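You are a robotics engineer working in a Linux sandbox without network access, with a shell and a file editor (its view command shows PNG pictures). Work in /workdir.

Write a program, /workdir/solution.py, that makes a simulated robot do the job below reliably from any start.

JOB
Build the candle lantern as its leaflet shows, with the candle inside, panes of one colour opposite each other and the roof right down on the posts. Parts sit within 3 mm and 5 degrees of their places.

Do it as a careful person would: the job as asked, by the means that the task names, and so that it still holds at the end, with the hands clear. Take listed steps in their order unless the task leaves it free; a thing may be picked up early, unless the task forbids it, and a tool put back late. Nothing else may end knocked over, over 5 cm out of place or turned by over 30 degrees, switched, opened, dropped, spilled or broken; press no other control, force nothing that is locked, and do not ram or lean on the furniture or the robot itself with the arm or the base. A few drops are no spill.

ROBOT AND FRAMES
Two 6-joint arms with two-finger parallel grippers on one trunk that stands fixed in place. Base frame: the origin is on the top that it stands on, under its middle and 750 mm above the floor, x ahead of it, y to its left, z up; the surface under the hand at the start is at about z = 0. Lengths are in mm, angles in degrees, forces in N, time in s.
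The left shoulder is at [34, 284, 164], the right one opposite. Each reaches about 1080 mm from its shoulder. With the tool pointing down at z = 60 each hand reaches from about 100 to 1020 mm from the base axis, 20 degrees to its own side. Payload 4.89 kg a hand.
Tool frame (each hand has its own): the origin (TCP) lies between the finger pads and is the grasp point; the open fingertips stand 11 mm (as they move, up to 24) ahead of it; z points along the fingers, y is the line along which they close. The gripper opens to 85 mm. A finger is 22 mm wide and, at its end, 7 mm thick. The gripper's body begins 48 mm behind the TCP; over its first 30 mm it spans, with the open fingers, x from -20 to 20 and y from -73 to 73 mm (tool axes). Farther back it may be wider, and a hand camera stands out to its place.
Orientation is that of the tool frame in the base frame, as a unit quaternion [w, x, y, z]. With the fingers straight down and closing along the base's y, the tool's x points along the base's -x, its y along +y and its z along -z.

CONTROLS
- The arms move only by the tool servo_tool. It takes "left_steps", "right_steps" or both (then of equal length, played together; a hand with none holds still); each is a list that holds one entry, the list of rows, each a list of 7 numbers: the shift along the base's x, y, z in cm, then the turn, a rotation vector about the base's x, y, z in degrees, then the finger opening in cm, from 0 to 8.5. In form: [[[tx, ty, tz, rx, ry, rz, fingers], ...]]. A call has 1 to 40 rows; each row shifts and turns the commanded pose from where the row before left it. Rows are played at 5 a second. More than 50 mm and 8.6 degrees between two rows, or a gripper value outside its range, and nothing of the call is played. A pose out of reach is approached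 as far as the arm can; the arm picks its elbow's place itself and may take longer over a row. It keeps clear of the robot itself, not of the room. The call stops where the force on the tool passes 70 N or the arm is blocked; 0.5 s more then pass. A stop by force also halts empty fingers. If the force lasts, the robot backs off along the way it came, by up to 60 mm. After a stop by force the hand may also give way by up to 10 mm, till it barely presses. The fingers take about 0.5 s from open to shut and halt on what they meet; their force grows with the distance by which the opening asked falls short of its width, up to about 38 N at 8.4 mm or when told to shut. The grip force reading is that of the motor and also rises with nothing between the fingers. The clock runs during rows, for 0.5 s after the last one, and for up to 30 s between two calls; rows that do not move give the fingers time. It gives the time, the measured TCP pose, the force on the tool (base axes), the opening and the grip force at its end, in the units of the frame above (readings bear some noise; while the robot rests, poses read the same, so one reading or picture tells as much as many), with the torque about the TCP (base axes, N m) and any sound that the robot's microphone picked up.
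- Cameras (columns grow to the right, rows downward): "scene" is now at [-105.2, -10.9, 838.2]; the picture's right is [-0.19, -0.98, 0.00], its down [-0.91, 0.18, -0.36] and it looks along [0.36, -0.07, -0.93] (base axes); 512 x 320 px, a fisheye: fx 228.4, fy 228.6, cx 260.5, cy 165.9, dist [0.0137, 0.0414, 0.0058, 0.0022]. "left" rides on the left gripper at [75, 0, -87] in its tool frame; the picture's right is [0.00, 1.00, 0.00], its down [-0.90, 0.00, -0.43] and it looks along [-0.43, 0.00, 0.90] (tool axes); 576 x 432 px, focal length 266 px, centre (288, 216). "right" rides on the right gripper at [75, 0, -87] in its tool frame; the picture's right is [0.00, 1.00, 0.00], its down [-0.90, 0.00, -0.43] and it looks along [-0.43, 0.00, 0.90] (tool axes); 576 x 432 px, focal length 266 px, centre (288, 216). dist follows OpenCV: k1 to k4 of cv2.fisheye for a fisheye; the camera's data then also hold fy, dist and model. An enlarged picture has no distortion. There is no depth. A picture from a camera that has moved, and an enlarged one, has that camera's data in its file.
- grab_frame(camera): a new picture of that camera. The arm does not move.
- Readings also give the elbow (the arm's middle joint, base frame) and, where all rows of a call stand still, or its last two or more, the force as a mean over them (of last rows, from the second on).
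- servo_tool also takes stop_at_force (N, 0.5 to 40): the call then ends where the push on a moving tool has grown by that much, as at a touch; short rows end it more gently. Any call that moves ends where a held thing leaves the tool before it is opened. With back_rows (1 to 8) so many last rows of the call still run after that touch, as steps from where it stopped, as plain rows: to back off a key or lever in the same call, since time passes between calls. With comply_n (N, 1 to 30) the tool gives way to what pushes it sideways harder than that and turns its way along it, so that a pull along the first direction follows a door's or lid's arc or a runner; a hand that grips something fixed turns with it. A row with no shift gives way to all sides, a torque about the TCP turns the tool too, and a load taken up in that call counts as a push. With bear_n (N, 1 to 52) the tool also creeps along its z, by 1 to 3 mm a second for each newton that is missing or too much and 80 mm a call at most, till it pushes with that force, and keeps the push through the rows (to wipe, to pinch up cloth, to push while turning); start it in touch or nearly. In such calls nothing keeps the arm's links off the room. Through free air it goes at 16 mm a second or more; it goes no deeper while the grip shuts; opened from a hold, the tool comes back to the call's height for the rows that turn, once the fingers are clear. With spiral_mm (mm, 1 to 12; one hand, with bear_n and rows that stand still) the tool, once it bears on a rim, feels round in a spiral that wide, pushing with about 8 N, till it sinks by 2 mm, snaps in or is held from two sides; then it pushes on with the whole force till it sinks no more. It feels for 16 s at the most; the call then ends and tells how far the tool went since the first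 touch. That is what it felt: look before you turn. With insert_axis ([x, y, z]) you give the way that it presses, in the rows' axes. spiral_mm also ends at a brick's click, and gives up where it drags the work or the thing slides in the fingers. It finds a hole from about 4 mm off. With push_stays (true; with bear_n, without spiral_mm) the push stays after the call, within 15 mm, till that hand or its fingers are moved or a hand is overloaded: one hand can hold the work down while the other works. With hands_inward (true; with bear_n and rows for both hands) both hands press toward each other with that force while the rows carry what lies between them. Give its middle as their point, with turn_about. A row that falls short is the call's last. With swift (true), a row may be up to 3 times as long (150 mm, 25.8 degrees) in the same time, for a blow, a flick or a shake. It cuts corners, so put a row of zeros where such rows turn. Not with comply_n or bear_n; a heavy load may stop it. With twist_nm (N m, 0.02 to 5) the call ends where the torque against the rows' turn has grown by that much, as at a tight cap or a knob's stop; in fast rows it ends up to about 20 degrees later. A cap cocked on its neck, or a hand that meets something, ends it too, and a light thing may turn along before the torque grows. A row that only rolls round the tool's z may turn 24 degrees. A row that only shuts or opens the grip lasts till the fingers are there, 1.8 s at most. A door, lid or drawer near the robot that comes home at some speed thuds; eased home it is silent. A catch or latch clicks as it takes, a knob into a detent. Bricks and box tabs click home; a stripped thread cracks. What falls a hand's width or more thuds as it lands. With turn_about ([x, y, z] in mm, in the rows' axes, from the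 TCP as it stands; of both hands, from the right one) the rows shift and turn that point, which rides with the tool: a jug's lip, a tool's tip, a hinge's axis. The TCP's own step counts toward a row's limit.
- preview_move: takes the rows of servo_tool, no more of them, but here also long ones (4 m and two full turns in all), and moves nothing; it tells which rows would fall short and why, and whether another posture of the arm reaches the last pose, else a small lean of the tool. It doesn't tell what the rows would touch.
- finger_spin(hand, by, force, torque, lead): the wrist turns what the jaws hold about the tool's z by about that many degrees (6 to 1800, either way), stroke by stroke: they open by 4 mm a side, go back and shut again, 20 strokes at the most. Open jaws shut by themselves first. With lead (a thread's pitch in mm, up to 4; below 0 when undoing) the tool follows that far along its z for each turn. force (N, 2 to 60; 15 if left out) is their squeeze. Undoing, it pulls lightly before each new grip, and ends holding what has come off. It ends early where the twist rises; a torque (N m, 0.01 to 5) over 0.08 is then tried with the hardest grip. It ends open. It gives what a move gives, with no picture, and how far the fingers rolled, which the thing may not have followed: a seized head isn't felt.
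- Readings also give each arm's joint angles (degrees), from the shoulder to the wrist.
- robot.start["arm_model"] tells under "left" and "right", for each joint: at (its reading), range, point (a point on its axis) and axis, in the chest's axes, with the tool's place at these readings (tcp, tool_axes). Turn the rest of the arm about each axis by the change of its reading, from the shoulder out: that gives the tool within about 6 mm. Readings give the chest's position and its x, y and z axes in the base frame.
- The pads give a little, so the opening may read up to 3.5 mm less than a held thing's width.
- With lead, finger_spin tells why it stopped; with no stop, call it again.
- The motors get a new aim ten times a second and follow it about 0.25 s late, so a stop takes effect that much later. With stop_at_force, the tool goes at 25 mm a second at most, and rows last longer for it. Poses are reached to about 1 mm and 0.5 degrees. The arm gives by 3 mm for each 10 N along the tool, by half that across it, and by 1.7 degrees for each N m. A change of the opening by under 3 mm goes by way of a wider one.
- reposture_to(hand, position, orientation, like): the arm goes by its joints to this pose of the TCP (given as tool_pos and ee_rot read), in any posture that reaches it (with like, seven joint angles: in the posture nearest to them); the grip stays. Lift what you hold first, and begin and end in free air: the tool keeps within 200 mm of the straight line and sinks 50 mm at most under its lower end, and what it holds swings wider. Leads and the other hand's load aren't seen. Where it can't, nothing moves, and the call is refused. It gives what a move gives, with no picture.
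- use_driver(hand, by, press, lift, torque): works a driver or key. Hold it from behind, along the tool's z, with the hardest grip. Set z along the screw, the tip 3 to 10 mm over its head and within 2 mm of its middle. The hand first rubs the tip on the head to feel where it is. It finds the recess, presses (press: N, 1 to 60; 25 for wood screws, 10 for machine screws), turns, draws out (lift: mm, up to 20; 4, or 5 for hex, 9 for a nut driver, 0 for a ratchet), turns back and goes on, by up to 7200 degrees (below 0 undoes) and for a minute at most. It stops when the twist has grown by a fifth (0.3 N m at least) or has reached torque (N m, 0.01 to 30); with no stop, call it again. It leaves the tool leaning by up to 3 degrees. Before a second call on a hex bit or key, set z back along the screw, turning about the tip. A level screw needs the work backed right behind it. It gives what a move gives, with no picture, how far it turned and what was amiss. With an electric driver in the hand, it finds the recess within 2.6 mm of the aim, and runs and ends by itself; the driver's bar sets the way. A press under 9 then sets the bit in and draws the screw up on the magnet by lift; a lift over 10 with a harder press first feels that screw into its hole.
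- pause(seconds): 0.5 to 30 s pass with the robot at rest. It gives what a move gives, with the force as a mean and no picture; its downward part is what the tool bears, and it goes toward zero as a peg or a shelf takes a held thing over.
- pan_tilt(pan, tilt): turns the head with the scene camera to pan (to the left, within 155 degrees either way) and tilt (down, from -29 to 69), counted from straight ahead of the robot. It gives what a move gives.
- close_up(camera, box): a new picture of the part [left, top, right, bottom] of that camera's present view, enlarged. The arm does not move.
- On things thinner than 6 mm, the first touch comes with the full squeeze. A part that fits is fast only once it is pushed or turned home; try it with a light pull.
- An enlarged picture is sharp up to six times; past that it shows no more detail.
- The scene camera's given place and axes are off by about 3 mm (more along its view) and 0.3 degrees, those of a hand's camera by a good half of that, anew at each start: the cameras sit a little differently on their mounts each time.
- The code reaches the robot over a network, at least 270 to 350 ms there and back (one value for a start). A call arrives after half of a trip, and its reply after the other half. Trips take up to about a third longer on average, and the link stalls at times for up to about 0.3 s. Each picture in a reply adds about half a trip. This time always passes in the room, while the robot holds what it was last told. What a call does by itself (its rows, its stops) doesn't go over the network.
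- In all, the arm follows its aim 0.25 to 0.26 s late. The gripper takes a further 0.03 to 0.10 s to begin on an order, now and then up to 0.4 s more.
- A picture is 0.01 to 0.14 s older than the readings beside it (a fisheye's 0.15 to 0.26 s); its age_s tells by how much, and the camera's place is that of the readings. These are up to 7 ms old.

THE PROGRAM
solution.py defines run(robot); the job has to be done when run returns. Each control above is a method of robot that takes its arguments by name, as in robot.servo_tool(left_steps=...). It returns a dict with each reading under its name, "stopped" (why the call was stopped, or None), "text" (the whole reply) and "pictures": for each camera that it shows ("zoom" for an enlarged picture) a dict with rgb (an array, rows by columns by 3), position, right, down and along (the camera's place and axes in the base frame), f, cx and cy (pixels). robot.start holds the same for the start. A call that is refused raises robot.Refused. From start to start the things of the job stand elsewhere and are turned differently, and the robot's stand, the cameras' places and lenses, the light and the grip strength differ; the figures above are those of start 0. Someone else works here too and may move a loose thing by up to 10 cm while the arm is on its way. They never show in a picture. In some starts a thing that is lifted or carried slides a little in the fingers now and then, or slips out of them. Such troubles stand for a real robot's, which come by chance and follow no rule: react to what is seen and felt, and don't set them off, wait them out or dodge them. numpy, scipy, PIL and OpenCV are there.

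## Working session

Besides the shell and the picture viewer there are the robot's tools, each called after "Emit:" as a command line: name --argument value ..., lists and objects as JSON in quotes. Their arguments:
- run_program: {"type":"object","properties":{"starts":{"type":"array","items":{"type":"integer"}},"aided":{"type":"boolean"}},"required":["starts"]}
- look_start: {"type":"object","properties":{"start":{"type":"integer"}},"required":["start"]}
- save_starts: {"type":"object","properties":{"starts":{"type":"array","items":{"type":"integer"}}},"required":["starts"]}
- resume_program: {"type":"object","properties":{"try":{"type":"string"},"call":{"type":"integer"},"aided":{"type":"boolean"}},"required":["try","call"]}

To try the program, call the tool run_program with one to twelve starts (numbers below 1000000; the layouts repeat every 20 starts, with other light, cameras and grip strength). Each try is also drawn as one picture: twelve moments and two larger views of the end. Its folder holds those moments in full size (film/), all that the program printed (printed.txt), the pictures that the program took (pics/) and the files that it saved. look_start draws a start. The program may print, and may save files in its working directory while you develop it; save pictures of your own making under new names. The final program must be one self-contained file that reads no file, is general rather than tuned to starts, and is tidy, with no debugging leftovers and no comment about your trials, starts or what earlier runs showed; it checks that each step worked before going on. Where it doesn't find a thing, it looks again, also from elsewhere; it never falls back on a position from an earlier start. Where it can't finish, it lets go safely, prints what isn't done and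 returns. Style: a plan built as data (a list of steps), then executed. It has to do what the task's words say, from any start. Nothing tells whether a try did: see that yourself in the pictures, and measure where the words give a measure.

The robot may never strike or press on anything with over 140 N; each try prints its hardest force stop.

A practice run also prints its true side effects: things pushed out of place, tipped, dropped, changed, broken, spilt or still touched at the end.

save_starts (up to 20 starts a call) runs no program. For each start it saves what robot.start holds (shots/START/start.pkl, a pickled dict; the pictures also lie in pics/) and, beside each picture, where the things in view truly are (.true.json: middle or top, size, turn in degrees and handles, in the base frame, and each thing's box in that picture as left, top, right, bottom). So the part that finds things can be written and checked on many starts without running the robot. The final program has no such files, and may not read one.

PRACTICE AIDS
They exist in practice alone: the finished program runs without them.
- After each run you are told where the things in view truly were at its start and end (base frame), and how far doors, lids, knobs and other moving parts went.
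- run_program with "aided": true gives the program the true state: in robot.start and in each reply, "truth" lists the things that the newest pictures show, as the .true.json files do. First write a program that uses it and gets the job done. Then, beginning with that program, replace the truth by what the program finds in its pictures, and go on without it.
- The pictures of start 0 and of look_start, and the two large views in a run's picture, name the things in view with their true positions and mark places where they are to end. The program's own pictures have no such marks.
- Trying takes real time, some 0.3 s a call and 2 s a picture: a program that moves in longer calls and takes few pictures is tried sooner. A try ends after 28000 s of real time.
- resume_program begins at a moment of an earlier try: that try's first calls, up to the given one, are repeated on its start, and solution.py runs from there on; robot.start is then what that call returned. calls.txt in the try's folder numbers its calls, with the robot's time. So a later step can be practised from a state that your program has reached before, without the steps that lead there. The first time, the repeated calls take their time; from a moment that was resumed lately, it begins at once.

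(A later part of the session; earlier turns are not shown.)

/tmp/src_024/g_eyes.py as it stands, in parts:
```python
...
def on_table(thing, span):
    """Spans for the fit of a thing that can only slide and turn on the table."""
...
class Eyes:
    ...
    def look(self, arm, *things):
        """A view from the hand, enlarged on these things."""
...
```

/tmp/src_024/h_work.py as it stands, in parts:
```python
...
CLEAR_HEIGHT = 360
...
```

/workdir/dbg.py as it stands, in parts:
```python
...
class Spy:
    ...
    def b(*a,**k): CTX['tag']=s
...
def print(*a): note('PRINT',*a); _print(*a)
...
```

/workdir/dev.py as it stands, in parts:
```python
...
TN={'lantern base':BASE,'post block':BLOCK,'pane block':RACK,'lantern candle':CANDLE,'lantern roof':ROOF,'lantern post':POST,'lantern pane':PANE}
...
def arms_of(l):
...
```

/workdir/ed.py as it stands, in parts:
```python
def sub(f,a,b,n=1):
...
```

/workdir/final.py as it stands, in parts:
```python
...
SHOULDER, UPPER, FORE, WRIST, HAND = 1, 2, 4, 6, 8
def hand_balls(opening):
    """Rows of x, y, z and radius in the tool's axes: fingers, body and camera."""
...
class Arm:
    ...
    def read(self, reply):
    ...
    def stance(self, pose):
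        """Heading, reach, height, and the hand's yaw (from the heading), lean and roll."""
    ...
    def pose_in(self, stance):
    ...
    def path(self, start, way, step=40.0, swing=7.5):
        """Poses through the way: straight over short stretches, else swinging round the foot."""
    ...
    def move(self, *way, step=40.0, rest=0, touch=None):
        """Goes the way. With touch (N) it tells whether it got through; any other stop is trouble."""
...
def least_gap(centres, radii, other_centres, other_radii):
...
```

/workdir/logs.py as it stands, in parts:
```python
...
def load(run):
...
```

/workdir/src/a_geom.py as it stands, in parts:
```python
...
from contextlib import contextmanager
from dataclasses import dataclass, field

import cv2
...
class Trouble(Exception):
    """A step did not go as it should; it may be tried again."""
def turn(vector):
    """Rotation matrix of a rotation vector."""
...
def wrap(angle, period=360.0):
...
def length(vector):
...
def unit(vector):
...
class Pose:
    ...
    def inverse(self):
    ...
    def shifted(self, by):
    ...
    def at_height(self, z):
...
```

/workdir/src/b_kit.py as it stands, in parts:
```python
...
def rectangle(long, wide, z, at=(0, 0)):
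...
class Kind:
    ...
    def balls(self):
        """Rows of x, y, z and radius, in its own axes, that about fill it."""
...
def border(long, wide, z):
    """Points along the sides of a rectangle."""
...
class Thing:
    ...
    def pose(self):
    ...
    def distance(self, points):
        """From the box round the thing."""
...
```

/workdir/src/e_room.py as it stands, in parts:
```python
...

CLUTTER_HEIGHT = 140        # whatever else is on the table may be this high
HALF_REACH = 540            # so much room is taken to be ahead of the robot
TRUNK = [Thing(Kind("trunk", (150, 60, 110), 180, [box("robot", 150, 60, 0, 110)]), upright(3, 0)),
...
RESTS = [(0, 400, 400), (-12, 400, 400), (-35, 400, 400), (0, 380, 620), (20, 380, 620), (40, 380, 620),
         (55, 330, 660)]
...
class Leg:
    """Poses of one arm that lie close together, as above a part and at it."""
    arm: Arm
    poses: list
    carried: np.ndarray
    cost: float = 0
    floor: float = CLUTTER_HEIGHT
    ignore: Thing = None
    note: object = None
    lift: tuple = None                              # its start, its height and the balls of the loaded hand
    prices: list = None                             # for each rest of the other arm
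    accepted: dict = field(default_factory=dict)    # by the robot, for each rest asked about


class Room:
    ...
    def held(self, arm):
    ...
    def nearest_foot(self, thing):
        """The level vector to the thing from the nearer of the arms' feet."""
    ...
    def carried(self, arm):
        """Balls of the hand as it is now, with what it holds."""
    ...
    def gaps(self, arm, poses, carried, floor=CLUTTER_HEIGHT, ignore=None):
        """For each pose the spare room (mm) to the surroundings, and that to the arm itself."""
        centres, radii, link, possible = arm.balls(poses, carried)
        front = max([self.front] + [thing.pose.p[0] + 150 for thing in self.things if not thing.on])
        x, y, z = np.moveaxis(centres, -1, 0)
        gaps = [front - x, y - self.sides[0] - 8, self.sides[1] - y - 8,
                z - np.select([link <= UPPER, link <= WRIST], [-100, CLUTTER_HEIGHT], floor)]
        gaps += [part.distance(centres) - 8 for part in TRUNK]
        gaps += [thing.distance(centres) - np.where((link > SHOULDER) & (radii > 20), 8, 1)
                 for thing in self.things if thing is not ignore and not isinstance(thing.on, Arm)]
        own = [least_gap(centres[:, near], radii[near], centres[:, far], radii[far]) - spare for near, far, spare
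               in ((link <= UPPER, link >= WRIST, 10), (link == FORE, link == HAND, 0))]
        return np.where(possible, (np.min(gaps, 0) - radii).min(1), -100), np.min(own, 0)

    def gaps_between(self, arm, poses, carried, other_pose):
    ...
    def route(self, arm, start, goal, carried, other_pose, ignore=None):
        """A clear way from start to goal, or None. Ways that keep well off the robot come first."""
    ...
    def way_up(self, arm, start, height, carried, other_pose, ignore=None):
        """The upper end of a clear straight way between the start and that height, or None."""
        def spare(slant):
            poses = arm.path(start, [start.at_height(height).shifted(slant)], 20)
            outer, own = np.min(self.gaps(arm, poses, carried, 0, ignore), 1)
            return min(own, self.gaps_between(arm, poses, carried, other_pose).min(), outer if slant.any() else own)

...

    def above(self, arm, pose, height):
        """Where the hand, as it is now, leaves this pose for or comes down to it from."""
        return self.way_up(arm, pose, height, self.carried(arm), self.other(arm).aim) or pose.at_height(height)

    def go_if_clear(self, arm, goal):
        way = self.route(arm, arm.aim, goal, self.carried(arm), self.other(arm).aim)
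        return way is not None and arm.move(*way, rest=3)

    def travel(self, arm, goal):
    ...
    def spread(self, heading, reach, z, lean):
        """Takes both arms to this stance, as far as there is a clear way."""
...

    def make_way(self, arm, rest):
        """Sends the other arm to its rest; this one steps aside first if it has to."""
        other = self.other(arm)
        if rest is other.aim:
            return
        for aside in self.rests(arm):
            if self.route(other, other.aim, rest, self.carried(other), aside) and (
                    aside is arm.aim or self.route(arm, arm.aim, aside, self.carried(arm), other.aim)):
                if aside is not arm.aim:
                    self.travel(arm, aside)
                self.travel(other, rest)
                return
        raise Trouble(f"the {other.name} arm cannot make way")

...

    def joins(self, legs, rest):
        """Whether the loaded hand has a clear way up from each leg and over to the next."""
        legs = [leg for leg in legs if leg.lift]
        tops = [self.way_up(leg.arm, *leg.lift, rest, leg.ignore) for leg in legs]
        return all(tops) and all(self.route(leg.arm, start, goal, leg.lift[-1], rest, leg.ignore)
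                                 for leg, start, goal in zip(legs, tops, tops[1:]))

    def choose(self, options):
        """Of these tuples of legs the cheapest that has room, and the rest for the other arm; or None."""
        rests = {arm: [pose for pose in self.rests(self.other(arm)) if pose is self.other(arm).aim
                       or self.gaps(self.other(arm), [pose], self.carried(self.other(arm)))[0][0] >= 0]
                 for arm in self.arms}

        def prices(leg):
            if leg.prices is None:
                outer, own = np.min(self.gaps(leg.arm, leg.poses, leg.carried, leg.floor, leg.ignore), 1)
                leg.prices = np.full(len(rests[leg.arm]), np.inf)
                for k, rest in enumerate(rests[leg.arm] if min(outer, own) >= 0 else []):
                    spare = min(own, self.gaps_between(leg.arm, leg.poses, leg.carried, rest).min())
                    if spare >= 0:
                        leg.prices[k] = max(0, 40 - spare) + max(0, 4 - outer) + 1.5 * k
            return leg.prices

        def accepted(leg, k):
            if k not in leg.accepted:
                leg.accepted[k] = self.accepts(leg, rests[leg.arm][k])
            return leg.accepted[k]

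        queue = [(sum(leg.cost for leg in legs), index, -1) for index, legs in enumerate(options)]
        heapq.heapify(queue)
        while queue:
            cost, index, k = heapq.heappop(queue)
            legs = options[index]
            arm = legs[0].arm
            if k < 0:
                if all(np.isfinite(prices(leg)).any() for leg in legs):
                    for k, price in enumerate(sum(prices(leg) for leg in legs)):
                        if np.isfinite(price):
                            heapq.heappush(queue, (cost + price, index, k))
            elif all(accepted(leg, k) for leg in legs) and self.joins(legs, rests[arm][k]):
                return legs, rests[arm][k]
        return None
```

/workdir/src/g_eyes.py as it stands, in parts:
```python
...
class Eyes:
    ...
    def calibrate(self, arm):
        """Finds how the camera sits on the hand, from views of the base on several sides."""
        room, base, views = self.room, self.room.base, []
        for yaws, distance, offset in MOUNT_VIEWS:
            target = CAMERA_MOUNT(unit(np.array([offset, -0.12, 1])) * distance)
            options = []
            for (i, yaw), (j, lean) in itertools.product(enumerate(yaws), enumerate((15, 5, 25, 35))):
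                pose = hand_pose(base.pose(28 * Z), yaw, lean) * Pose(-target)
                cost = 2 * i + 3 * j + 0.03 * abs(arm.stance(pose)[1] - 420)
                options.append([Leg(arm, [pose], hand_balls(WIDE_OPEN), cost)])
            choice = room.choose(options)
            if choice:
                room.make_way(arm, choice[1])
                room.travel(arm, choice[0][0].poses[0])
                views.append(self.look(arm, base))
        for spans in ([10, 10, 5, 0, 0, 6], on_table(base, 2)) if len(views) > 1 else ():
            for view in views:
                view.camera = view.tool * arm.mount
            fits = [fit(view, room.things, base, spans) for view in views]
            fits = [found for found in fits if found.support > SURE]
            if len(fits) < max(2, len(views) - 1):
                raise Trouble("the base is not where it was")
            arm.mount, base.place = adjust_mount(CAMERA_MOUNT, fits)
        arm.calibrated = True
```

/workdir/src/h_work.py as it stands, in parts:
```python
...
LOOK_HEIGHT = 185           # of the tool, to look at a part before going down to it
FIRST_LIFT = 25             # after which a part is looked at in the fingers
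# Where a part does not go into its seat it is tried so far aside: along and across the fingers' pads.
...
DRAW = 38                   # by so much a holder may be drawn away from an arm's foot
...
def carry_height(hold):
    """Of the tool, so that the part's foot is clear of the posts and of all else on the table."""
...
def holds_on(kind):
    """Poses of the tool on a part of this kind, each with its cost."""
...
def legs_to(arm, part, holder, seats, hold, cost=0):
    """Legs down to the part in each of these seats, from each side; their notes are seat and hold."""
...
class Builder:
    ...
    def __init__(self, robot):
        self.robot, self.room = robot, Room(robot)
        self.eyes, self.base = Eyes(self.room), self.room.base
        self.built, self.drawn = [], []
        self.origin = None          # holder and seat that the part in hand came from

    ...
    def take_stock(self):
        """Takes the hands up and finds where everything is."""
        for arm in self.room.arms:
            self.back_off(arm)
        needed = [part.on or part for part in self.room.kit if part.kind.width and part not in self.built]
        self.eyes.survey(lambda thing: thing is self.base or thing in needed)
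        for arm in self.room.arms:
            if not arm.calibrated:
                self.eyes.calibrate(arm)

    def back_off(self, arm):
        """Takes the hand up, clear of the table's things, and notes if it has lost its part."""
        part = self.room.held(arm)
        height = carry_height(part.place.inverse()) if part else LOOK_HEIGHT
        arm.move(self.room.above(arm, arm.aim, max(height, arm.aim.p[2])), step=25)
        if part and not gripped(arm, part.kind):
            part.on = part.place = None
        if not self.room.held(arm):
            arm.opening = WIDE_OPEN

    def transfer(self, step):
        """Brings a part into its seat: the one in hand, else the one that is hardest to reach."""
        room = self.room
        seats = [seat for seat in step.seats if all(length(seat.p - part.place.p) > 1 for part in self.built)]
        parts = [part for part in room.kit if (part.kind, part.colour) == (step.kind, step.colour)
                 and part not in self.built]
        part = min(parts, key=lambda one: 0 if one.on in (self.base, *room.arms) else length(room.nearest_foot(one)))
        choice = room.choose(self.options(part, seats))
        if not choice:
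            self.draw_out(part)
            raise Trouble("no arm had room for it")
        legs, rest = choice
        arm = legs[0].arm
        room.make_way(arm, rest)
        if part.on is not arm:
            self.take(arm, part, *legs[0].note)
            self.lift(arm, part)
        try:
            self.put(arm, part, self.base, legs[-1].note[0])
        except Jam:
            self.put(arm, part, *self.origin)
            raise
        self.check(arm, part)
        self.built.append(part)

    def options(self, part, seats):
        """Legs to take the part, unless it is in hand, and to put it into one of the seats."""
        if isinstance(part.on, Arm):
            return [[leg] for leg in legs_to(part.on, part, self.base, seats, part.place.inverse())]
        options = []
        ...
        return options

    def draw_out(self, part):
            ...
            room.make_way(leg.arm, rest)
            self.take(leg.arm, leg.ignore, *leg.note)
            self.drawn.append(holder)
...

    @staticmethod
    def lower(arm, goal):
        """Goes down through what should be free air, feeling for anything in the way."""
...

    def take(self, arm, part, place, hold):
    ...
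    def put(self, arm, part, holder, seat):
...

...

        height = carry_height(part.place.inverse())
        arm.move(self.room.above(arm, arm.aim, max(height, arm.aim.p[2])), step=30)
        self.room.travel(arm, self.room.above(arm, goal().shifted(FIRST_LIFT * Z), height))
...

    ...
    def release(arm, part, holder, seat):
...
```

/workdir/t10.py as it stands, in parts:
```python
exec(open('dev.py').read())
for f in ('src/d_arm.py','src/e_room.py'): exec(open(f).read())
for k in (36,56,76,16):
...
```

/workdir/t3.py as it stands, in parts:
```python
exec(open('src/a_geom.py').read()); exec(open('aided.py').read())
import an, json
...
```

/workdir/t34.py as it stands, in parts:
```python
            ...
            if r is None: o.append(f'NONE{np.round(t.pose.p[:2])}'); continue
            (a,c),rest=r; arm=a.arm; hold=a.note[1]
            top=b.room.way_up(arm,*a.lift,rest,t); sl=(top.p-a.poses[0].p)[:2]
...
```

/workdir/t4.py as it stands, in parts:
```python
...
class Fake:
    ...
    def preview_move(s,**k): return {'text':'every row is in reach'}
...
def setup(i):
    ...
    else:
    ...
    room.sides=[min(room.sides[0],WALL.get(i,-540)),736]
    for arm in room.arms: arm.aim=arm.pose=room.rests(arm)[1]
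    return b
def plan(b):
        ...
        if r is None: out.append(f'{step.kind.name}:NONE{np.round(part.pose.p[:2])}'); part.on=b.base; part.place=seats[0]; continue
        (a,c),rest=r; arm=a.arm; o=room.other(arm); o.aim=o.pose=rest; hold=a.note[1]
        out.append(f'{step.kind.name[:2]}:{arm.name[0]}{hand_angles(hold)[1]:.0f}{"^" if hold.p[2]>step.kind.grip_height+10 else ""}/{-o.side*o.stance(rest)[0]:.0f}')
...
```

```bash
cd /workdir; for s in 157 136 176; do echo == $s; grep -v "track\|confirm\|slide\|insert\|check" runs/025_start$s/notes.txt | awk '{k=$1 $3; if(k!=p) print; p=k}' | head -16 | cut -c1-330; done; cat > /tmp/v.py <<'EOF'
exec(open('dev.py').read())
for s in (157,136):
  L=load(f'runs/025_start{s}')
  for l in L[2:14]:
    A=arms_of(l); c=[a.balls([a.pose],hand_balls(85))[:2] for a in A]
    print(l['i'],l['tag'],l['hand'],[np.round(a.stance(a.pose)[:5]).tolist() for a in A],least_gap(*c[0],*c[1]).round())
EOF
python3 /tmp/v.py
```

```text
== 157
[2 t=11] survey [-736.  736.] [('base', [429.0, -246.0], 4), ('lock', [407.0, -37.0], 20), ('rack', [307.0, -442.0], 72), ('ndle', [266.0, -283.0], 24), ('roof', [113.0, -150.0], 33)] ['a', 'b', 'b', 'a']
[5 t=35] cal left [-0.2 -1.2 -2.7] [0.97, 0.99, 1.0, 0.97] [0.4 0.4 0. ] yaw 0.3 tilt 0
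[5 t=35] REFUSED 7 left hand would fall short: row 2 (row 2: the arm would meet the other arm; short by 250.0 mm and 25.0 degrees; another posture of the arm reaches the last pose) right hand would fall short: row 1, 2 (row 1: the arm would meet the other arm; short by 100.0 mm 
[5 t=35] cal right [0. 0. 0.] [0.97, 0.99, 1.0, 0.97] [0.4 0.4 0. ] yaw 0.3 tilt 0
[5 t=35] REFUSED 10 left hand would fall short: row 2 (row 2: the arm would meet the other arm; short by 250.0 mm and 25.0 degrees; another posture of the arm reaches the last pose) right hand would fall short: row 1, 2 (row 1: the arm would meet the other arm; short by 100.0 mm 
[5 t=203] TAKE candle left [ 265.8 -283.2] [-36.  -0.   0.] h 38.0
[12 t=264] REFUSED 10 left hand would fall short: row 2 (row 2: the arm would meet the other arm; short by 225.0 mm and 1.0 degrees; another posture of the arm reaches the last pose) right hand would fall short: row 1, 2 (row 1: the arm would meet the other arm; short by 122.0 mm a
[12 t=264] TAKE post left [389.2 -75.8] [20. -0.  0.] h 100.0
[19 t=338] REFUSED 11 left hand would fall short: row 2 (row 2: the arm would meet the other arm; short by 225.0 mm and 1.0 degrees; another posture of the arm reaches the last pose) right hand would fall short: row 1, 2 (row 1: the arm would meet the other arm; short by 117.0 mm a
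[19 t=338] TAKE post left [366.9 -21.6] [21. -0.  0.] h 100.0
[26 t=410] REFUSED 10 left hand would fall short: row 2 (row 2: the arm would meet the other arm; short by 225.0 mm and 1.0 degrees; another posture of the arm reaches the last pose) right hand would fall short: row 1, 2 (row 1: the arm would meet the other arm; short by 117.0 mm a
[26 t=410] TAKE post left [443.8 -56.7] [-70.  -0.   0.] h 100.0
[33 t=488] REFUSED 11 left hand would fall short: row 2 (row 2: the arm would meet the other arm; short by 224.0 mm and 1.0 degrees; another posture of the arm reaches the last pose) right hand would fall short: row 1, 2 (row 1: the arm would meet the other arm; short by 117.0 mm a
[33 t=488] TAKE post left [422.4  -1. ] [21. -0.  0.] h 100.0
[40 t=564] REFUSED 11 left hand would fall short: row 2 (row 2: the arm would meet the other arm; short by 228.0 mm and 1.0 degrees; another posture of the arm reaches the last pose) right hand would fall short: row 1, 2 (row 1: the arm would meet the other arm; short by 115.0 mm a
[40 t=564] TAKE pane left [ 238.9 -420.2] [72.  8.  0.] h 84.0
== 136
[5 t=20] survey [-844.  736.] [('base', [401.0, -283.0], 54), ('lock', [420.0, -78.0], -3), ('rack', [334.0, -526.0], 114), ('ndle', [220.0, -273.0], 12), ('roof', [96.0, -237.0], 10)] ['a', 'b', 'b', 'a']
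[8 t=48] cal left [ 0.8 -1.3 -0.4] [1.0, 1.0, 0.99, 1.0] [ 0.3 -0.1 -0. ] yaw 0.7 tilt 0
[8 t=48] REFUSED 7 left hand would fall short: row 2 (row 2: the arm would meet the other arm; short by 251.0 mm and 24.0 degrees; another posture of the arm reaches the last pose) right hand would fall short: row 1, 2, 5 (row 1: the arm would meet the other arm; short by 79.0 m
[9 t=76] REFUSED 7 left hand would fall short: row 2, 3, 4, 5 (row 2: the arm would meet the other arm; short by 251.0 mm and 24.0 degrees; another posture of the arm reaches the last pose) right hand would fall short: row 1, 2 (row 1: the arm would meet the other arm; short by 
[10 t=181] cal right [-0.  -0.1  3.6] [0.75, 0.88, 0.76, 0.88] [-0.5  0.2 -0. ] yaw 0.4 tilt 0
[10 t=181] REFUSED 11 left hand would fall short: row 2 (row 2: the arm would meet the other arm; short by 259.0 mm and 25.0 degrees; another posture of the arm reaches the last pose) right hand would fall short: row 1, 2, 5 (row 1: the arm would meet the other arm; short by 160.0 
[10 t=216] TAKE candle left [ 219.9 -273.4] [-18.  -0.   0.] h 38.0
[17 t=272] REFUSED 10 left hand would fall short: row 2 (row 2: the arm would meet the other arm; short by 242.0 mm and 1.0 degrees; another posture of the arm reaches the last pose) right hand would fall short: row 1, 2 (row 1: the arm would meet the other arm; short by 144.0 mm a
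[17 t=272] TAKE post left [ 388.9 -106.3] [-3. -0.  0.] h 100.0
[24 t=349] REFUSED 10 left hand would fall short: row 2 (row 2: the arm would meet the other arm; short by 244.0 mm and 11.0 degrees; another posture of the arm reaches the last pose) right hand would fall short: row 1, 2 (row 1: the arm would meet the other arm; short by 140.0 mm 
[24 t=349] TAKE post left [ 452.1 -111. ] [-3. -0.  0.] h 100.0
[31 t=429] REFUSED 11 left hand would fall short: row 2 (row 2: the arm would meet the other arm; short by 242.0 mm and 11.0 degrees; another posture of the arm reaches the last pose) right hand would fall short: row 1, 2 (row 1: the arm would meet the other arm; short by 142.0 mm 
[31 t=429] TAKE post left [393.9 -48.6] [-3. -0.  0.] h 100.0
[38 t=497] REFUSED 11 left hand would fall short: row 2 (row 2: the arm would meet the other arm; short by 245.0 mm and 11.0 degrees; another posture of the arm reaches the last pose) right hand would fall short: row 1, 2 (row 1: the arm would meet the other arm; short by 140.0 mm 
[38 t=497] TAKE post left [455.1 -50.3] [-2. -0.  0.] h 100.0
[45 t=572] REFUSED 12 left hand would fall short: row 2 (row 2: the arm would meet the other arm; short by 245.0 mm and 11.0 degrees; another posture of the arm reaches the last pose) right hand would fall short: row 1, 2 (row 1: the arm would meet the other arm; short by 139.0 mm 
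== 176
[5 t=21] survey [-857.7  736. ] [('base', [402.0, -284.0], 54), ('lock', [422.0, -83.0], -3), ('rack', [337.0, -527.0], 114), ('ndle', [222.0, -275.0], 24), ('roof', [94.0, -238.0], 10)] ['a', 'b', 'b', 'a']
[8 t=49] cal left [-1.2 -0.2 -2.9] [1.0, 1.0, 0.98, 0.99] [-0.1 -0.4 -0. ] yaw 0.3 tilt 0
[8 t=49] REFUSED 7 left hand would fall short: row 2 (row 2: the arm would meet the other arm; short by 252.0 mm and 24.0 degrees; another posture of the arm reaches the last pose) right hand would fall short: row 1, 2, 5 (row 1: the arm would meet the other arm; short by 84.0 m
[9 t=152] cal right [0. 0. 0.] [1.0, 1.0, 0.98, 0.99] [-0.1 -0.4 -0. ] yaw 0.3 tilt 0
[9 t=152] REFUSED 11 right hand would fall short: row 1, 2, 5 (row 1: the arm would meet the other arm; short by 166.0 mm and 36.0 degrees; another posture of the arm reaches the last pose)
[9 t=187] TAKE candle left [ 222.5 -274.9] [-36.  -0.   0.] h 38.0
[16 t=239] REFUSED 10 left hand would fall short: row 2 (row 2: the arm would meet the other arm; short by 245.0 mm and 2.0 degrees; another posture of the arm reaches the last pose) right hand would fall short: row 1, 2 (row 1: the arm would meet the other arm; short by 143.0 mm a
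[16 t=239] TAKE post left [ 390.8 -111.4] [-3. -0.  0.] h 100.0
[23 t=312] REFUSED 10 left hand would fall short: row 2 (row 2: the arm would meet the other arm; short by 245.0 mm and 11.0 degrees; another posture of the arm reaches the last pose) right hand would fall short: row 1, 2 (row 1: the arm would meet the other arm; short by 142.0 mm 
[23 t=312] TAKE post left [ 451.9 -111.3] [-3. -0.  0.] h 100.0
[30 t=384] REFUSED 11 left hand would fall short: row 2 (row 2: the arm would meet the other arm; short by 242.0 mm and 12.0 degrees; another posture of the arm reaches the last pose) right hand would fall short: row 1, 2 (row 1: the arm would meet the other arm; short by 140.0 mm 
[30 t=384] TAKE post left [393.9 -48.6] [-3. -0.  0.] h 100.0
[37 t=450] REFUSED 10 left hand would fall short: row 2 (row 2: the arm would meet the other arm; short by 244.0 mm and 12.0 degrees; another posture of the arm reaches the last pose) right hand would fall short: row 1, 2 (row 1: the arm would meet the other arm; short by 142.0 mm 
[37 t=450] TAKE post left [454.4 -51.8] [-3. -0.  0.] h 100.0
[44 t=519] REFUSED 12 left hand would fall short: row 2 (row 2: the arm would meet the other arm; short by 243.0 mm and 12.0 degrees; another posture of the arm reaches the last pose) right hand would fall short: row 1, 2 (row 1: the arm would meet the other arm; short by 140.0 mm 
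[44 t=519] TAKE pane right [ 402.8 -497.9] [-66.  -0.   0.] h 84.0
2 survey None [[0.0, 404.0, 428.0, -0.0, 28.0], [0.0, 406.0, 431.0, 0.0, 28.0]] [420.]
3 cal left [[-50.0, 764.0, 197.0, 49.0, 5.0], [-35.0, 402.0, 396.0, -0.0, 0.0]] [166.]
4 cal left [[-42.0, 736.0, 185.0, 117.0, 15.0], [-35.0, 402.0, 396.0, -0.0, 0.0]] [201.]
5 cal left [[-58.0, 831.0, 184.0, -17.0, 15.0], [-35.0, 402.0, 396.0, -0.0, 0.0]] [79.]
6 take left [[-63.0, 717.0, 185.0, 27.0, -0.0], [0.0, 382.0, 618.0, -0.0, 0.0]] [70.]
7 take left [[-63.0, 720.0, 84.0, 27.0, -0.0], [0.0, 382.0, 618.0, -0.0, 0.0]] [55.]
8 take left [[-63.0, 721.0, 38.0, 28.0, -0.0], [0.0, 382.0, 618.0, -0.0, 0.0]] [55.]
9 lift left [[-63.0, 721.0, 63.0, 27.0, -0.0], [0.0, 382.0, 618.0, -0.0, 0.0]] [54.]
10 put left [[-51.0, 748.0, 192.0, 56.0, -0.0], [0.0, 382.0, 618.0, -0.0, 0.0]] [117.]
11 put left [[-51.0, 750.0, 81.0, 56.0, -0.0], [0.0, 382.0, 618.0, -0.0, 0.0]] [196.]
12 check left [[-51.0, 750.0, 205.0, 56.0, -0.0], [0.0, 382.0, 618.0, -0.0, 0.0]] [104.]
13 take left [[-44.0, 581.0, 190.0, 64.0, -0.0], [0.0, 382.0, 618.0, -0.0, 0.0]] [187.]
2 survey None [[0.0, 403.0, 432.0, 0.0, 28.0], [-0.0, 403.0, 430.0, 1.0, 28.0]] [420.]
3 survey left [[12.0, 401.0, 399.0, -0.0, 0.0], [-12.0, 400.0, 401.0, -0.0, -0.0]] [396.]
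4 survey right [[12.0, 401.0, 399.0, -0.0, 0.0], [-12.0, 400.0, 401.0, -0.0, -0.0]] [396.]
5 survey None [[12.0, 401.0, 399.0, -0.0, 0.0], [-12.0, 400.0, 401.0, -0.0, -0.0]] [396.]
6 cal left [[-49.0, 816.0, 194.0, 49.0, 15.0], [-35.0, 399.0, 400.0, 0.0, -0.0]] [146.]
7 cal left [[-45.0, 747.0, 187.0, 120.0, 15.0], [-35.0, 399.0, 400.0, 0.0, -0.0]] [172.]
8 cal left [[-59.0, 788.0, 189.0, -15.0, 5.0], [-35.0, 399.0, 400.0, 0.0, -0.0]] [78.]
9 cal right [[-59.0, 788.0, 189.0, -15.0, 5.0], [-5.0, 487.0, 186.0, -11.0, 25.0]] [11.]
10 cal right [[-59.0, 788.0, 189.0, -15.0, 5.0], [-26.0, 439.0, 163.0, -19.0, 35.0]] [25.]
11 take left [[-66.0, 698.0, 186.0, 48.0, -0.0], [20.0, 382.0, 618.0, -0.0, 0.0]] [60.]
12 take left [[-66.0, 699.0, 83.0, 48.0, 0.0], [20.0, 382.0, 618.0, -0.0, 0.0]] [54.]
13 take left [[-66.0, 699.0, 38.0, 48.0, 0.0], [20.0, 382.0, 618.0, -0.0, 0.0]] [54.]
```

```bash
cd /workdir; cat > t37.py <<'EOF'
# any change of things that are not ours
exec(open('dev.py').read())
import sys
for r in sorted(sum((glob.glob('runs/'+a) for a in sys.argv[1:]),[])):
    try: L=load(r)
    except Exception: continue
    last={}
    for l in L:
        for t in l['truth']:
            n=t['name']
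            if n not in TN and n not in('wick rod','thumb nut') or n in('lantern base','post block','pane block'):
                c=np.array(t['centre'][:2])
                if n in last and 1.5<length(c-last[n][0])<40 and (n not in TN or length(c-last[n][0])>2.5): print(l['run'],last[n][2],'-',l['i'],l['tag'],l.get('step','')[:12],n,last[n][0],c,'turn',wrap(t['yaw']-last[n][1]))
                last[n]=(c,t['yaw'],l['i'])
EOF
python3 t37.py '019_*' '02*'; sed -n 1,6p runs/025_start143/notes.txt | cut -c1-250
```

```text
023_start101 48 - 52 take amber pane 1 pane block [ 258. -355.] [ 293. -342.] turn -1.0
025_start121 46 - 50 take amber pane 1 pane block [ 258. -354.] [ 291. -343.] turn -1.0
025_start136 48 - 52 take amber pane 1 pane block [ 335. -524.] [ 366. -542.] turn -2.0
025_start141 46 - 50 take amber pane 1 pane block [ 258. -354.] [ 292. -343.] turn -1.0
025_start156 48 - 52 take amber pane 1 pane block [ 335. -524.] [ 344. -529.] turn -1.0
025_start161 46 - 50 take amber pane 1 pane block [ 258. -354.] [ 280. -347.] turn 0.0
025_start176 47 - 51 take amber pane 1 pane block [ 335. -524.] [ 365. -543.] turn -2.0
[2 t=9] survey [-540.  736.] [('base', [169.0, 18.0], 77), ('lock', [317.0, 210.0], 5), ('rack', [238.0, -232.0], 111), ('ndle', [51.0, -170.0], 24), ('roof', [173.0, 210.0], 80)] ['a', 'b', 'b', 'a']
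[5 t=28] cal left [0.7 0.3 0.8] [1.0, 1.0, 0.98, 1.0] [-0.3  0.3  0. ] yaw -0.3 tilt 0
[8 t=50] cal right [-0.1 -0.3 -1.1] [1.0, 1.0, 0.99, 1.0] [-0.6  0.2  0. ] yaw -0.4 tilt 0
[8 t=50] PRINT candle into the round recess: the right arm cannot make way
[11 t=69] survey [-540.  736.] [('base', [170.0, 17.0], 77), ('lock', [316.0, 210.0], 5), ('rack', [239.0, -233.0], 111), ('ndle', [51.0, -170.0], 24), ('roof', [173.0, 210.0], 80)] ['a', 'b', 'b', 'a']
[11 t=80] TAKE candle left [  50.6 -170.4] [-66.  -0.   0.] h 38.0
```

```bash
cd /workdir; cat > /tmp/v.py <<'EOF'
exec(open('dev.py').read())
L=load('runs/025_start143')
print([(l['i'],t['centre'],t['yaw']) for l in L for t in l['truth'] if t['name']=='lantern leaflet'][-4:])
l=L[-1]; A=arms_of(l); print(l['i'],l['tag'],l['hand'],[(np.round(a.pose.p),np.round(a.stance(a.pose)[:5]).tolist()) for a in A])
L=load('runs/025_start163');l=L[-1]; A=arms_of(l); print(l['i'],l['tag'],l['hand'],[(np.round(a.pose.p),np.round(a.stance(a.pose)[:5]).tolist()) for a in A])
a=A[1]; print(a.pose_in([0,400,400,0,0,0]).p)
EOF
python3 /tmp/v.py; tail -8 runs/025_start143/calls.txt; grep -h "lantern leaflet" -A3 shots/3/pics/000_scene.true.json | head -30 | tr -d '\n ' | cut -c1-600
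```

```text
[(74, [453.0, -91.0, 133.0], -94.0), (79, [453.0, -91.0, 133.0], -94.0), (80, [453.0, -91.0, 133.0], -94.0), (81, [453.0, -91.0, 133.0], -94.0)]
81 check left [(array([168.,  20., 260.]), [-56.0, 391.0, 260.0, 43.0, -0.0]), (array([ 371., -165.,  620.]), [20.0, 379.0, 620.0, 0.0, -0.0])]
82 check left [(array([169.,  20., 260.]), [-56.0, 394.0, 260.0, 43.0, 0.0]), (array([ 371., -164.,  620.]), [20.0, 380.0, 620.0, 0.0, 0.0])]
[ 460.1 -286.2  400. ]
376 674.5 s servo_tool
377 674.8 s close_up
378 676.2 s servo_tool
379 677.2 s servo_tool
380 678.3 s servo_tool
381 679.3 s servo_tool
382 683.0 s servo_tool
383 685.8 s servo_tool
{"time_s":0.0,"things":[{"name":"lanternbase","centre":[170.0,19.0,14.0],"size":[116.0,116.0,28.0],"yaw":77.0,"tilt":0,"foot_top_z":[0.0,28.0],"box":[220,210,255,242]},{"name":"lanternpost","centre":[348.0,179.0,69.0],"size":[18.0,18.0,119.0],"yaw":-85.0,"tilt":0,"foot_top_z":[9.0,128.0],"box":[185,176,196,193]},{"name":"lanternpost","centre":[343.0,239.0,69.0],"size":[18.0,18.0,119.0],"yaw":-85.0,"tilt":0,"foot_top_z":[9.0,128.0],"box":[170,181,182,196]},{"name":"lanternpost","centre":[283.0,234.0,69.0],"size":[18.0,18.0,119.0],"yaw":-85.0,"tilt":0,"foot_top_z":[9.0,128.0],"box":[171,195,183,
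```

View /workdir/runs/025_start143/film.png

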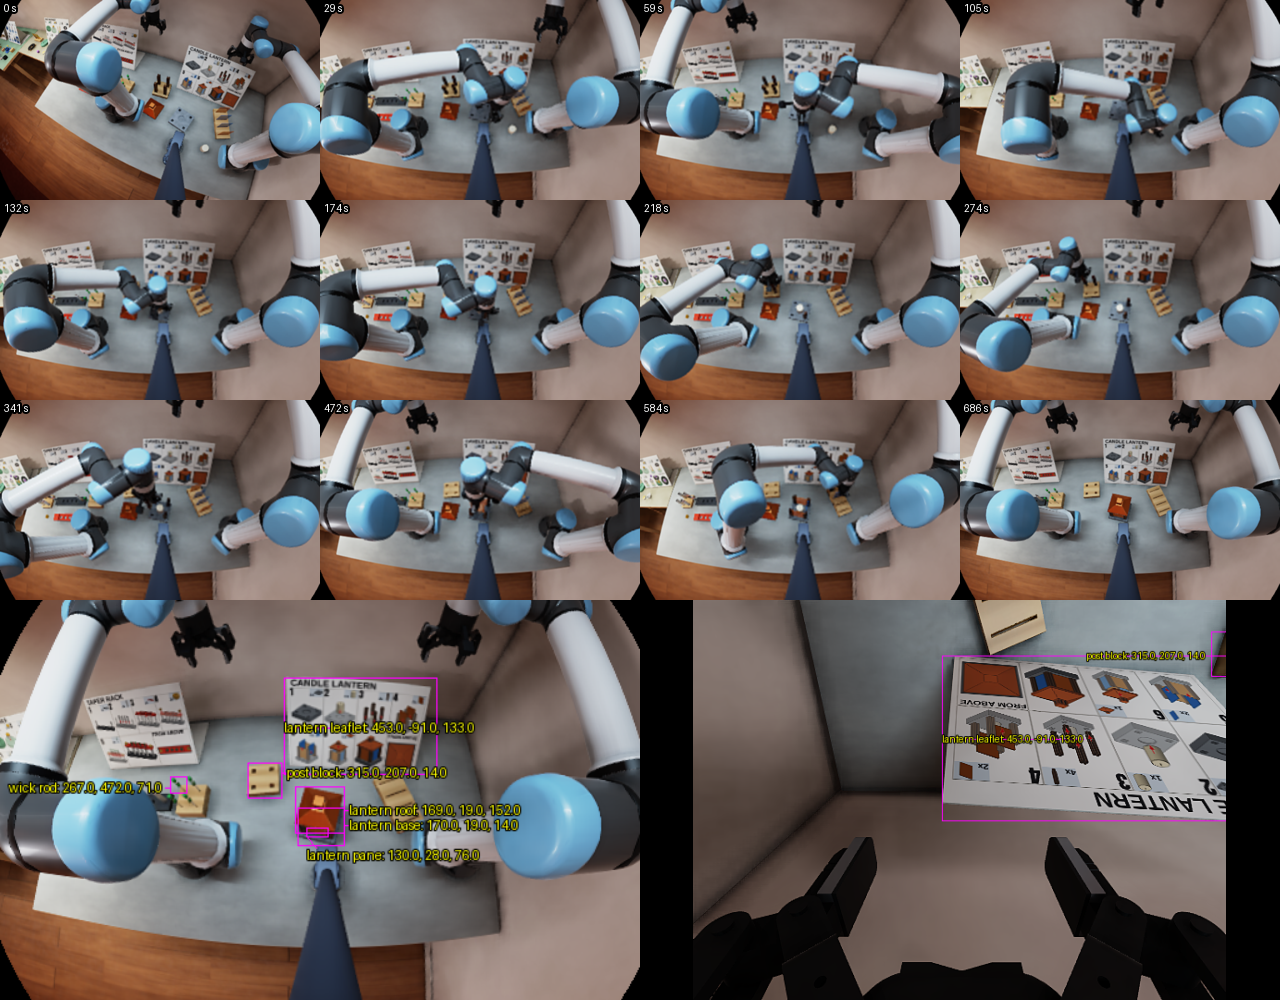

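```bash
cd /workdir; cat > /tmp/e.py <<'EOF'
from ed import sub
e='src/e_room.py'
sub(e,'''CLUTTER_HEIGHT = 140        # whatever else is on the table may be this high
''','''CLUTTER_HEIGHT = 140        # whatever else is on the table may be this high, and twice that well beyond the kit
''')
sub(e,'''        front = max([self.front] + [thing.pose.p[0] + 150 for thing in self.things if not thing.on])
        x, y, z = np.moveaxis(centres, -1, 0)
        gaps = [front - x, y - self.sides[0] - 8, self.sides[1] - y - 8,
                z - np.select([link <= UPPER, link <= WRIST], [-100, CLUTTER_HEIGHT], floor)]
''','''        far = max([thing.pose.p[0] for thing in self.things if not thing.on], default=0)
        x, y, z = np.moveaxis(centres, -1, 0)
        ground = np.select([link <= UPPER, link <= WRIST], [-100, CLUTTER_HEIGHT], floor)
        gaps = [max(self.front, far + 150) - x, y - self.sides[0] - 8, self.sides[1] - y - 8,
                z - ground - CLUTTER_HEIGHT * np.clip((x - far - 120) / 100, 0, 1)]
''')
sub(e,"return np.where(possible, (np.min(gaps, 0) - radii).min(1), -100), np.min(own, 0)",
      "return np.where(possible, [(np.min(gaps, 0) - radii).min(1), np.min(own, 0)], -100)")
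s=open(e).read()
a=s.index('    def make_way'); b=s.index('    def joins')
s=s[:a]+'''    def clearing(self, arm, rest):
        """The way by which this arm steps aside, if it has to, and then the other's way to its rest; or None."""
        other = self.other(arm)
        if rest is other.aim:
            return [], []
        for aside in self.rests(arm):
            second = self.route(other, other.aim, rest, self.carried(other), aside)
            first = [] if aside is arm.aim else second and self.route(arm, arm.aim, aside, self.carried(arm), other.aim)
            if second and first is not None:
                return first, second
        return None

    def accepts(self, leg, first, second):
        """Whether there is a way to the leg after this clearing, and the robot itself finds it in reach."""
        arm, other = leg.arm, self.other(leg.arm)
        aside, rest = (first or [arm.aim])[-1], (second or [other.aim])[-1]
        third = self.route(arm, aside, leg.poses[0], hand_balls(0), rest)
        if third is None:
            return False
        first, second = arm.path(arm.aim, first, 300, 60), other.path(other.aim, second, 300, 60)
        third = arm.path(aside, third + leg.poses[1:], 150, 45)
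        rows = {f"{arm.name}_steps": [arm.rows(first + [aside] * len(second) + third)],
                f"{other.name}_steps": [other.rows([other.aim] * len(first) + second + [rest] * len(third))]}
        try:
            return "every row is in reach" in self.robot.preview_move(**rows)["text"]
        except self.robot.Refused:
            return False

'''+s[b:]
a=s.index('    def choose')
s=s[:a]+'''    def choose(self, options):
        """Of these tuples of legs the cheapest that has room, and the clearing for it; or None."""
        rests = {self.other(arm): [pose for pose in self.rests(arm) if pose is arm.aim
                                   or self.gaps(arm, [pose], self.carried(arm))[0, 0] >= 0] for arm in self.arms}

        @cache
        def prices(leg):
            """What it costs to be short of room, for each rest of the other arm."""
            outer, own = self.gaps(leg.arm, leg.poses, leg.carried, leg.floor, leg.ignore).min(1)
            found = np.full(len(rests[leg.arm]), np.inf)
            for k, rest in enumerate(rests[leg.arm] if min(outer, own) >= 0 else []):
                spare = min(own, self.gaps_between(leg.arm, leg.poses, leg.carried, rest).min())
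                if spare >= 0:
                    found[k] = max(0, 40 - spare) + max(0, 4 - outer) + 1.5 * k
            return found

        clearing = cache(self.clearing)
        accepted = cache(lambda leg, rest: clearing(leg.arm, rest) and self.accepts(leg, *clearing(leg.arm, rest)))
        queue = [(sum(leg.cost for leg in legs), index, -1) for index, legs in enumerate(options)]
        heapq.heapify(queue)
        while queue:
            cost, index, k = heapq.heappop(queue)
            legs = options[index]
            arm = legs[0].arm
            if k < 0:
                if all(np.isfinite(prices(leg)).any() for leg in legs):
                    for k, price in enumerate(sum(prices(leg) for leg in legs)):
                        if np.isfinite(price):
                            heapq.heappush(queue, (cost + price, index, k))
            elif all(accepted(leg, rests[arm][k]) for leg in legs) and self.joins(legs, rests[arm][k]):
                return legs, *clearing(arm, rests[arm][k])
        return None

    def arrange(self, options):
        """Chooses among the tuples of legs and gets the other arm out of the way. Gives the legs, or None."""
        choice = self.choose(options)
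        if options and not choice:
            self.spread(*RESTS[0], 0)
            choice = self.choose(options)
        if not choice:
            return None
        legs, *ways = choice
        for arm, way in zip((legs[0].arm, self.other(legs[0].arm)), ways):
            if way:
                arm.move(*way, rest=3)
        return legs
'''
s=s.replace('''    lift: tuple = None                              # its start, its height and the balls of the loaded hand
    prices: list = None                             # for each rest of the other arm
    accepted: dict = field(default_factory=dict)    # by the robot, for each rest asked about
''','''    lift: tuple = None          # its start, its height and the balls of the loaded hand
''')
s=s.replace("outer, own = np.min(self.gaps(arm, poses, carried, 0, ignore), 1)","outer, own = self.gaps(arm, poses, carried, 0, ignore).min(1)")
open(e,'w').write(s)
sub('src/a_geom.py','from dataclasses import dataclass, field','from dataclasses import dataclass\nfrom functools import cache')
g='src/g_eyes.py'
sub(g,'''            choice = room.choose(options)
            if choice:
                room.make_way(arm, choice[1])
                room.travel(arm, choice[0][0].poses[0])
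                views.append(self.look(arm, base))
        for spans in ([10, 10, 5, 0, 0, 6], on_table(base, 2)) if len(views) > 1 else ():
''','''            for leg in room.arrange(options) or []:
                room.travel(arm, leg.poses[0])
                views.append(self.look(arm, base))
        if len(views) < 3:
            return
        for spans in ([10, 10, 5, 0, 0, 6], on_table(base, 2)):
''')
sub(g,'''            if len(fits) < max(2, len(views) - 1):''','''            if len(fits) < 3:''')
sub(g,'''from views of the base on several sides."""''','''if it can view the base from several sides."""''')
h='src/h_work.py'
sub(h,'''FIRST_LIFT = 25 ''','''CLEAR_HEIGHT = 360          # of the tool, to be above all that stands on the table
FIRST_LIFT = 25 ''')
sub(h,'''            if not arm.calibrated:
''','''            if not arm.calibrated and not self.room.held(arm):
''')
sub(h,'''        part = self.room.held(arm)
        height = carry_height(part.place.inverse()) if part else LOOK_HEIGHT
        arm.move(self.room.above(arm, arm.aim, max(height, arm.aim.p[2])), step=25)
''','''        part = self.room.held(arm)
        least = carry_height(part.place.inverse()) if part else LOOK_HEIGHT
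        arm.move(self.room.above(arm, arm.aim, CLEAR_HEIGHT, least), step=25)
''')
sub(h,"arm.move(self.room.above(arm, arm.aim, max(height, arm.aim.p[2])), step=30)","arm.move(self.room.above(arm, arm.aim, height), step=30)")
s=open(e).read()
a=s.index('    def above'); b=s.index('    def go_if_clear')
s=s[:a]+'''    def above(self, arm, pose, *heights):
        """A pose to go up to from this one, or down from: at the first of the heights that has a clear way."""
        heights = np.maximum(heights, pose.p[2])
        tops = (self.way_up(arm, pose, height, self.carried(arm), self.other(arm).aim) for height in heights)
        return next(filter(None, tops), pose.at_height(heights[-1]))

'''+s[b:]
open(e,'w').write(s)
sub(h,'''        choice = room.choose(self.options(part, seats))
        if not choice:
            self.draw_out(part)
            raise Trouble("no arm had room for it")
        legs, rest = choice
        arm = legs[0].arm
        room.make_way(arm, rest)
''','''        legs = room.arrange(self.options(part, seats))
        if not legs:
            self.draw_out(part)
            raise Trouble("no arm had room for it")
        arm = legs[0].arm
''')
sub(h,'''        except Jam:
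''','''        except Jam:
            arm.calibrated = False
''')
s=open(h).read()
a=s.index('    def options'); b=s.index('    @staticmethod\n    def lower')
s=s[:a]+'''    def takes(self, part):
        """For each arm and hold, the legs to the part where it stands."""
        for arm, (hold, cost) in itertools.product(self.room.arms, holds_on(part.kind)):
            if arm.calibrated:
                yield arm, hold, legs_to(arm, part, part.on, [part.place], hold, cost)

    def options(self, part, seats):
        """Legs to take the part, unless it is in hand, and to put it into one of the seats."""
        if isinstance(part.on, Arm):
            return [[leg] for leg in legs_to(part.on, part, self.base, seats, part.place.inverse())]
        return [pair for arm, hold, legs in self.takes(part)
                for pair in itertools.product(legs, legs_to(arm, part, self.base, seats, hold))]

    def draw_out(self, part):
        """Slides the part's block or rack a little away from the arm's foot, with another part as a handle."""
        room, holder = self.room, part.on
        if holder in (None, self.base, *room.arms):
            return
        stroke = DRAW - length(holder.place.p - self.homes.setdefault(holder, holder.place.p))
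        outline = holder.pose(border(*holder.kind.size[:2], 10) + rectangle(*holder.kind.size[:2], 10))
        others = [thing for thing in room.things if holder not in (thing, thing.on)]
        shifts = [turn(Z * angle) @ unit(room.nearest_foot(part)) * stroke for angle in (0, 25, -25, 50, -50)]
        shifts = [shift for shift in shifts if all(other.distance(outline + shift).min() > 4 for other in others)]
        if stroke < 6 or not shifts:
            return
        handles = [thing for thing in room.things if thing.on is holder and thing is not part]
        for leg in room.arrange([[leg] for one in handles for *_, legs in self.takes(one) for leg in legs]) or []:
            self.take(leg.arm, leg.part, *leg.note)
            start = leg.arm.pose.p
            try:
                leg.arm.move(leg.arm.aim.shifted(shifts[0]), step=3, touch=12)
            finally:
                holder.place = holder.place.shifted((leg.arm.pose.p - start) * [1, 1, 0])
                self.release(leg.arm, leg.part, *self.origin)

'''+s[b:]
s=s.replace("        self.built, self.drawn = [], []\n","        self.built = []\n        self.homes = {}             # where a holder stood before it was drawn out\n")
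open(h,'w').write(s)
s=open(e).read()
s=s.replace("    ignore: Thing = None\n","    part: Thing = None\n").replace("leg.ignore","leg.part")
open(e,'w').write(s)
sub('t4.py',"for arm in room.arms: arm.aim=arm.pose=room.rests(arm)[1]\n","for arm in room.arms: arm.aim=arm.pose=room.rests(arm)[1]; arm.calibrated=True\n")
sub('t4.py',"(a,c),rest=r; arm=a.arm; o=room.other(arm); o.aim=o.pose=rest;","(a,c),f1,f2=r; arm=a.arm; o=room.other(arm); rest=(f2 or [o.aim])[-1]; o.aim=o.pose=rest;")
sub('t4.py',"arm.aim=arm.pose=room.rests(arm)[1]\n    return out","arm.aim=arm.pose=c.poses[0].at_height(200).shifted((b.base.pose.p-part.pose.p)*[1,1,0])\n    return out")
sub('t34.py',"(a,c),rest=r; arm=a.arm;","(a,c),f1,f2=r; arm=a.arm; rest=(f2 or [b.room.other(arm).aim])[-1];")
EOF
PYTHONPATH=. python3 /tmp/e.py && ./mk.sh && python3 --version && (python3 t4.py 0 1 2 3 4 5 6 7 8 9 > /tmp/a0 2>&1 & python3 t4.py 10 11 12 13 14 15 16 17 18 19 > /tmp/a1 2>&1; wait); cat /tmp/a0 /tmp/a1
```

```text
 1347  8273 67820 final.py
Python 3.13.15
0 ca:l-0/0 po:l-0/0 po:l-0/0 po:l-0/0 po:l-0/0 pa:l-0/40 pa:r-0/-0 pa:r8/-0 pa:r-0/-0 ro:r-0/-0 front 618 5.6s
1 ca:r32/-0 po:l-0/0 po:l-0/0 po:l-0/0 po:l-0/0 pa:l-24/20 pa:r-0/-0 pa:l-8/0 pa:r-0/-0 ro:r-0/-0 front 569 8.0s
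2 ca:r-0/-0 po:r-0/-0 po:l-0/0 po:l-0/0 po:l-0/0 pa:r-0/-0 pa:r-0/-0 pa:r-0/-0 pa:r-0/-0 ro:r-0/-0 front 609 4.4s
3 ca:l-0/40 po:l-0/40 po:l-0/40 po:l-0/40 po:l-0/40 pa:l-0/40 pa:r-0/-0 pa:l-0/20 pa:l-0/20 ro:l-0/20 front 586 6.0s
4 ca:r-0/-0 po:r-0/-0 po:l-0/0 po:l-0/0 po:l-0/0 pa:r-0/-0 pa:r-0/-0 pa:r-0/-0 pa:r-0/-0 ro:r-0/-0 front 647 4.7s
5 ca:l-0/0 po:l-0/0 po:l-0/0 po:l-0/0 po:l-0/0 pa:r-0/-0 pa:r-0/-0 pa:r-0/-0 pa:r-0/-0 ro:r-0/-0 front 580 3.7s
6 ca:l-0/0 po:l-0/0 po:l-0/0 po:l-0/0 po:l-0/0 pa:r-0/-0 pa:r-0/-0 pa:r-0/-0 pa:r-0/-0 ro:r-0/-0 front 650 4.5s
7 ca:l-0/0 po:l-0/0 po:l-0/0 po:l-0/0 po:l-0/0 pa:r-0/-0 pa:r-0/-0 pa:r-0/-0 pa:r-0/-0 ro:r-0/-0 front 584 4.5s
8 ca:l-0/0 po:l-0/0 po:l-0/0 po:l-0/0 po:l-0/0 pa:l-0/20 pa:r-0/-0 pa:r-0/-0 pa:r-0/-0 ro:r-0/-0 front 631 6.2s
9 ca:r-0/-0 po:l-0/0 po:l-0/0 po:l-0/0 po:l-0/0 pa:r-0/-0 pa:r-0/-0 pa:r-0/-0 pa:r-0/-0 ro:l-0/0 front 624 4.0s
10 ca:l8/0 po:l-0/0 po:l-0/0 po:r-0/-0 po:l-0/0 pa:l-0/20 pa:l-0/20 pa:l-0/20 pa:r-0/-0 ro:l-0/0 front 574 6.0s
11 ca:l-0/40 po:l-0/40 po:l-0/40 po:l-0/40 po:l-0/40 pa:l-0/40 pa:r-0/-0 pa:r-0/-0 pa:l-0/-12 ro:l-0/-12 front 601 5.7s
12 ca:l-0/0 po:l-0/0 po:l-0/0 po:l-0/0 po:l-0/0 pa:r-0/-0 pa:r-0/-0 pa:r-0/-0 pa:r-0/-0 ro:l-0/0 front 651 4.1s
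13 ca:r-0/-0 po:l-0/0 po:l-0/0 po:l-0/0 po:l-0/0 pa:l-0/0 pa:r-0/-0 pa:r-0/-0 pa:r-0/-0 ro:r-0/-0 front 667 4.1s
14 ca:r-0/-0 po:l-0/0 po:l-0/0 po:l-0/0 po:l-0/0 pa:l-0/0 pa:r-0/-0 pa:r-0/-0 pa:r-0/-0 ro:r-0/-0 front 656 4.4s
15 ca:r-0/-0 po:l-0/0 po:l-0/0 po:l-0/0 po:l-0/0 pa:r-0/-0 pa:r-0/-0 pa:r-0/-0 pa:r-0/-0 ro:r-0/-0 front 589 3.9s
16 ca:r8/-0 po:r-0/-0 po:r-0/-0 po:r-0/-0 po:r-0/-0 pa:r8/-0 pa:r-0/-0 pa:r-0/-0 pa:r-0/-0 ro:r24/-0 front 610 5.4s
17 ca:r8/-0 po:r-0/-0 po:r-0/-0 po:r-0/-0 po:r-0/-0 pa:r24/-0 pa:r-0/-0 pa:r-0/-0 pa:r-0/-0 ro:r-0/-0 front 612 5.4s
18 ca:r-0/-0 po:l-0/0 po:l-0/0 po:l-0/0 po:l-0/0 pa:l-0/0 pa:r-0/-0 pa:r-0/-0 pa:r-0/-0 ro:r-0/-0 front 576 4.8s
19 ca:r-0/-0 po:l-0/0 po:l-0/0 po:l-0/0 po:l-0/0 pa:r-0/-0 pa:r-0/-0 pa:r-0/-0 pa:r-0/-0 ro:r-0/-0 front 686 4.8s
```

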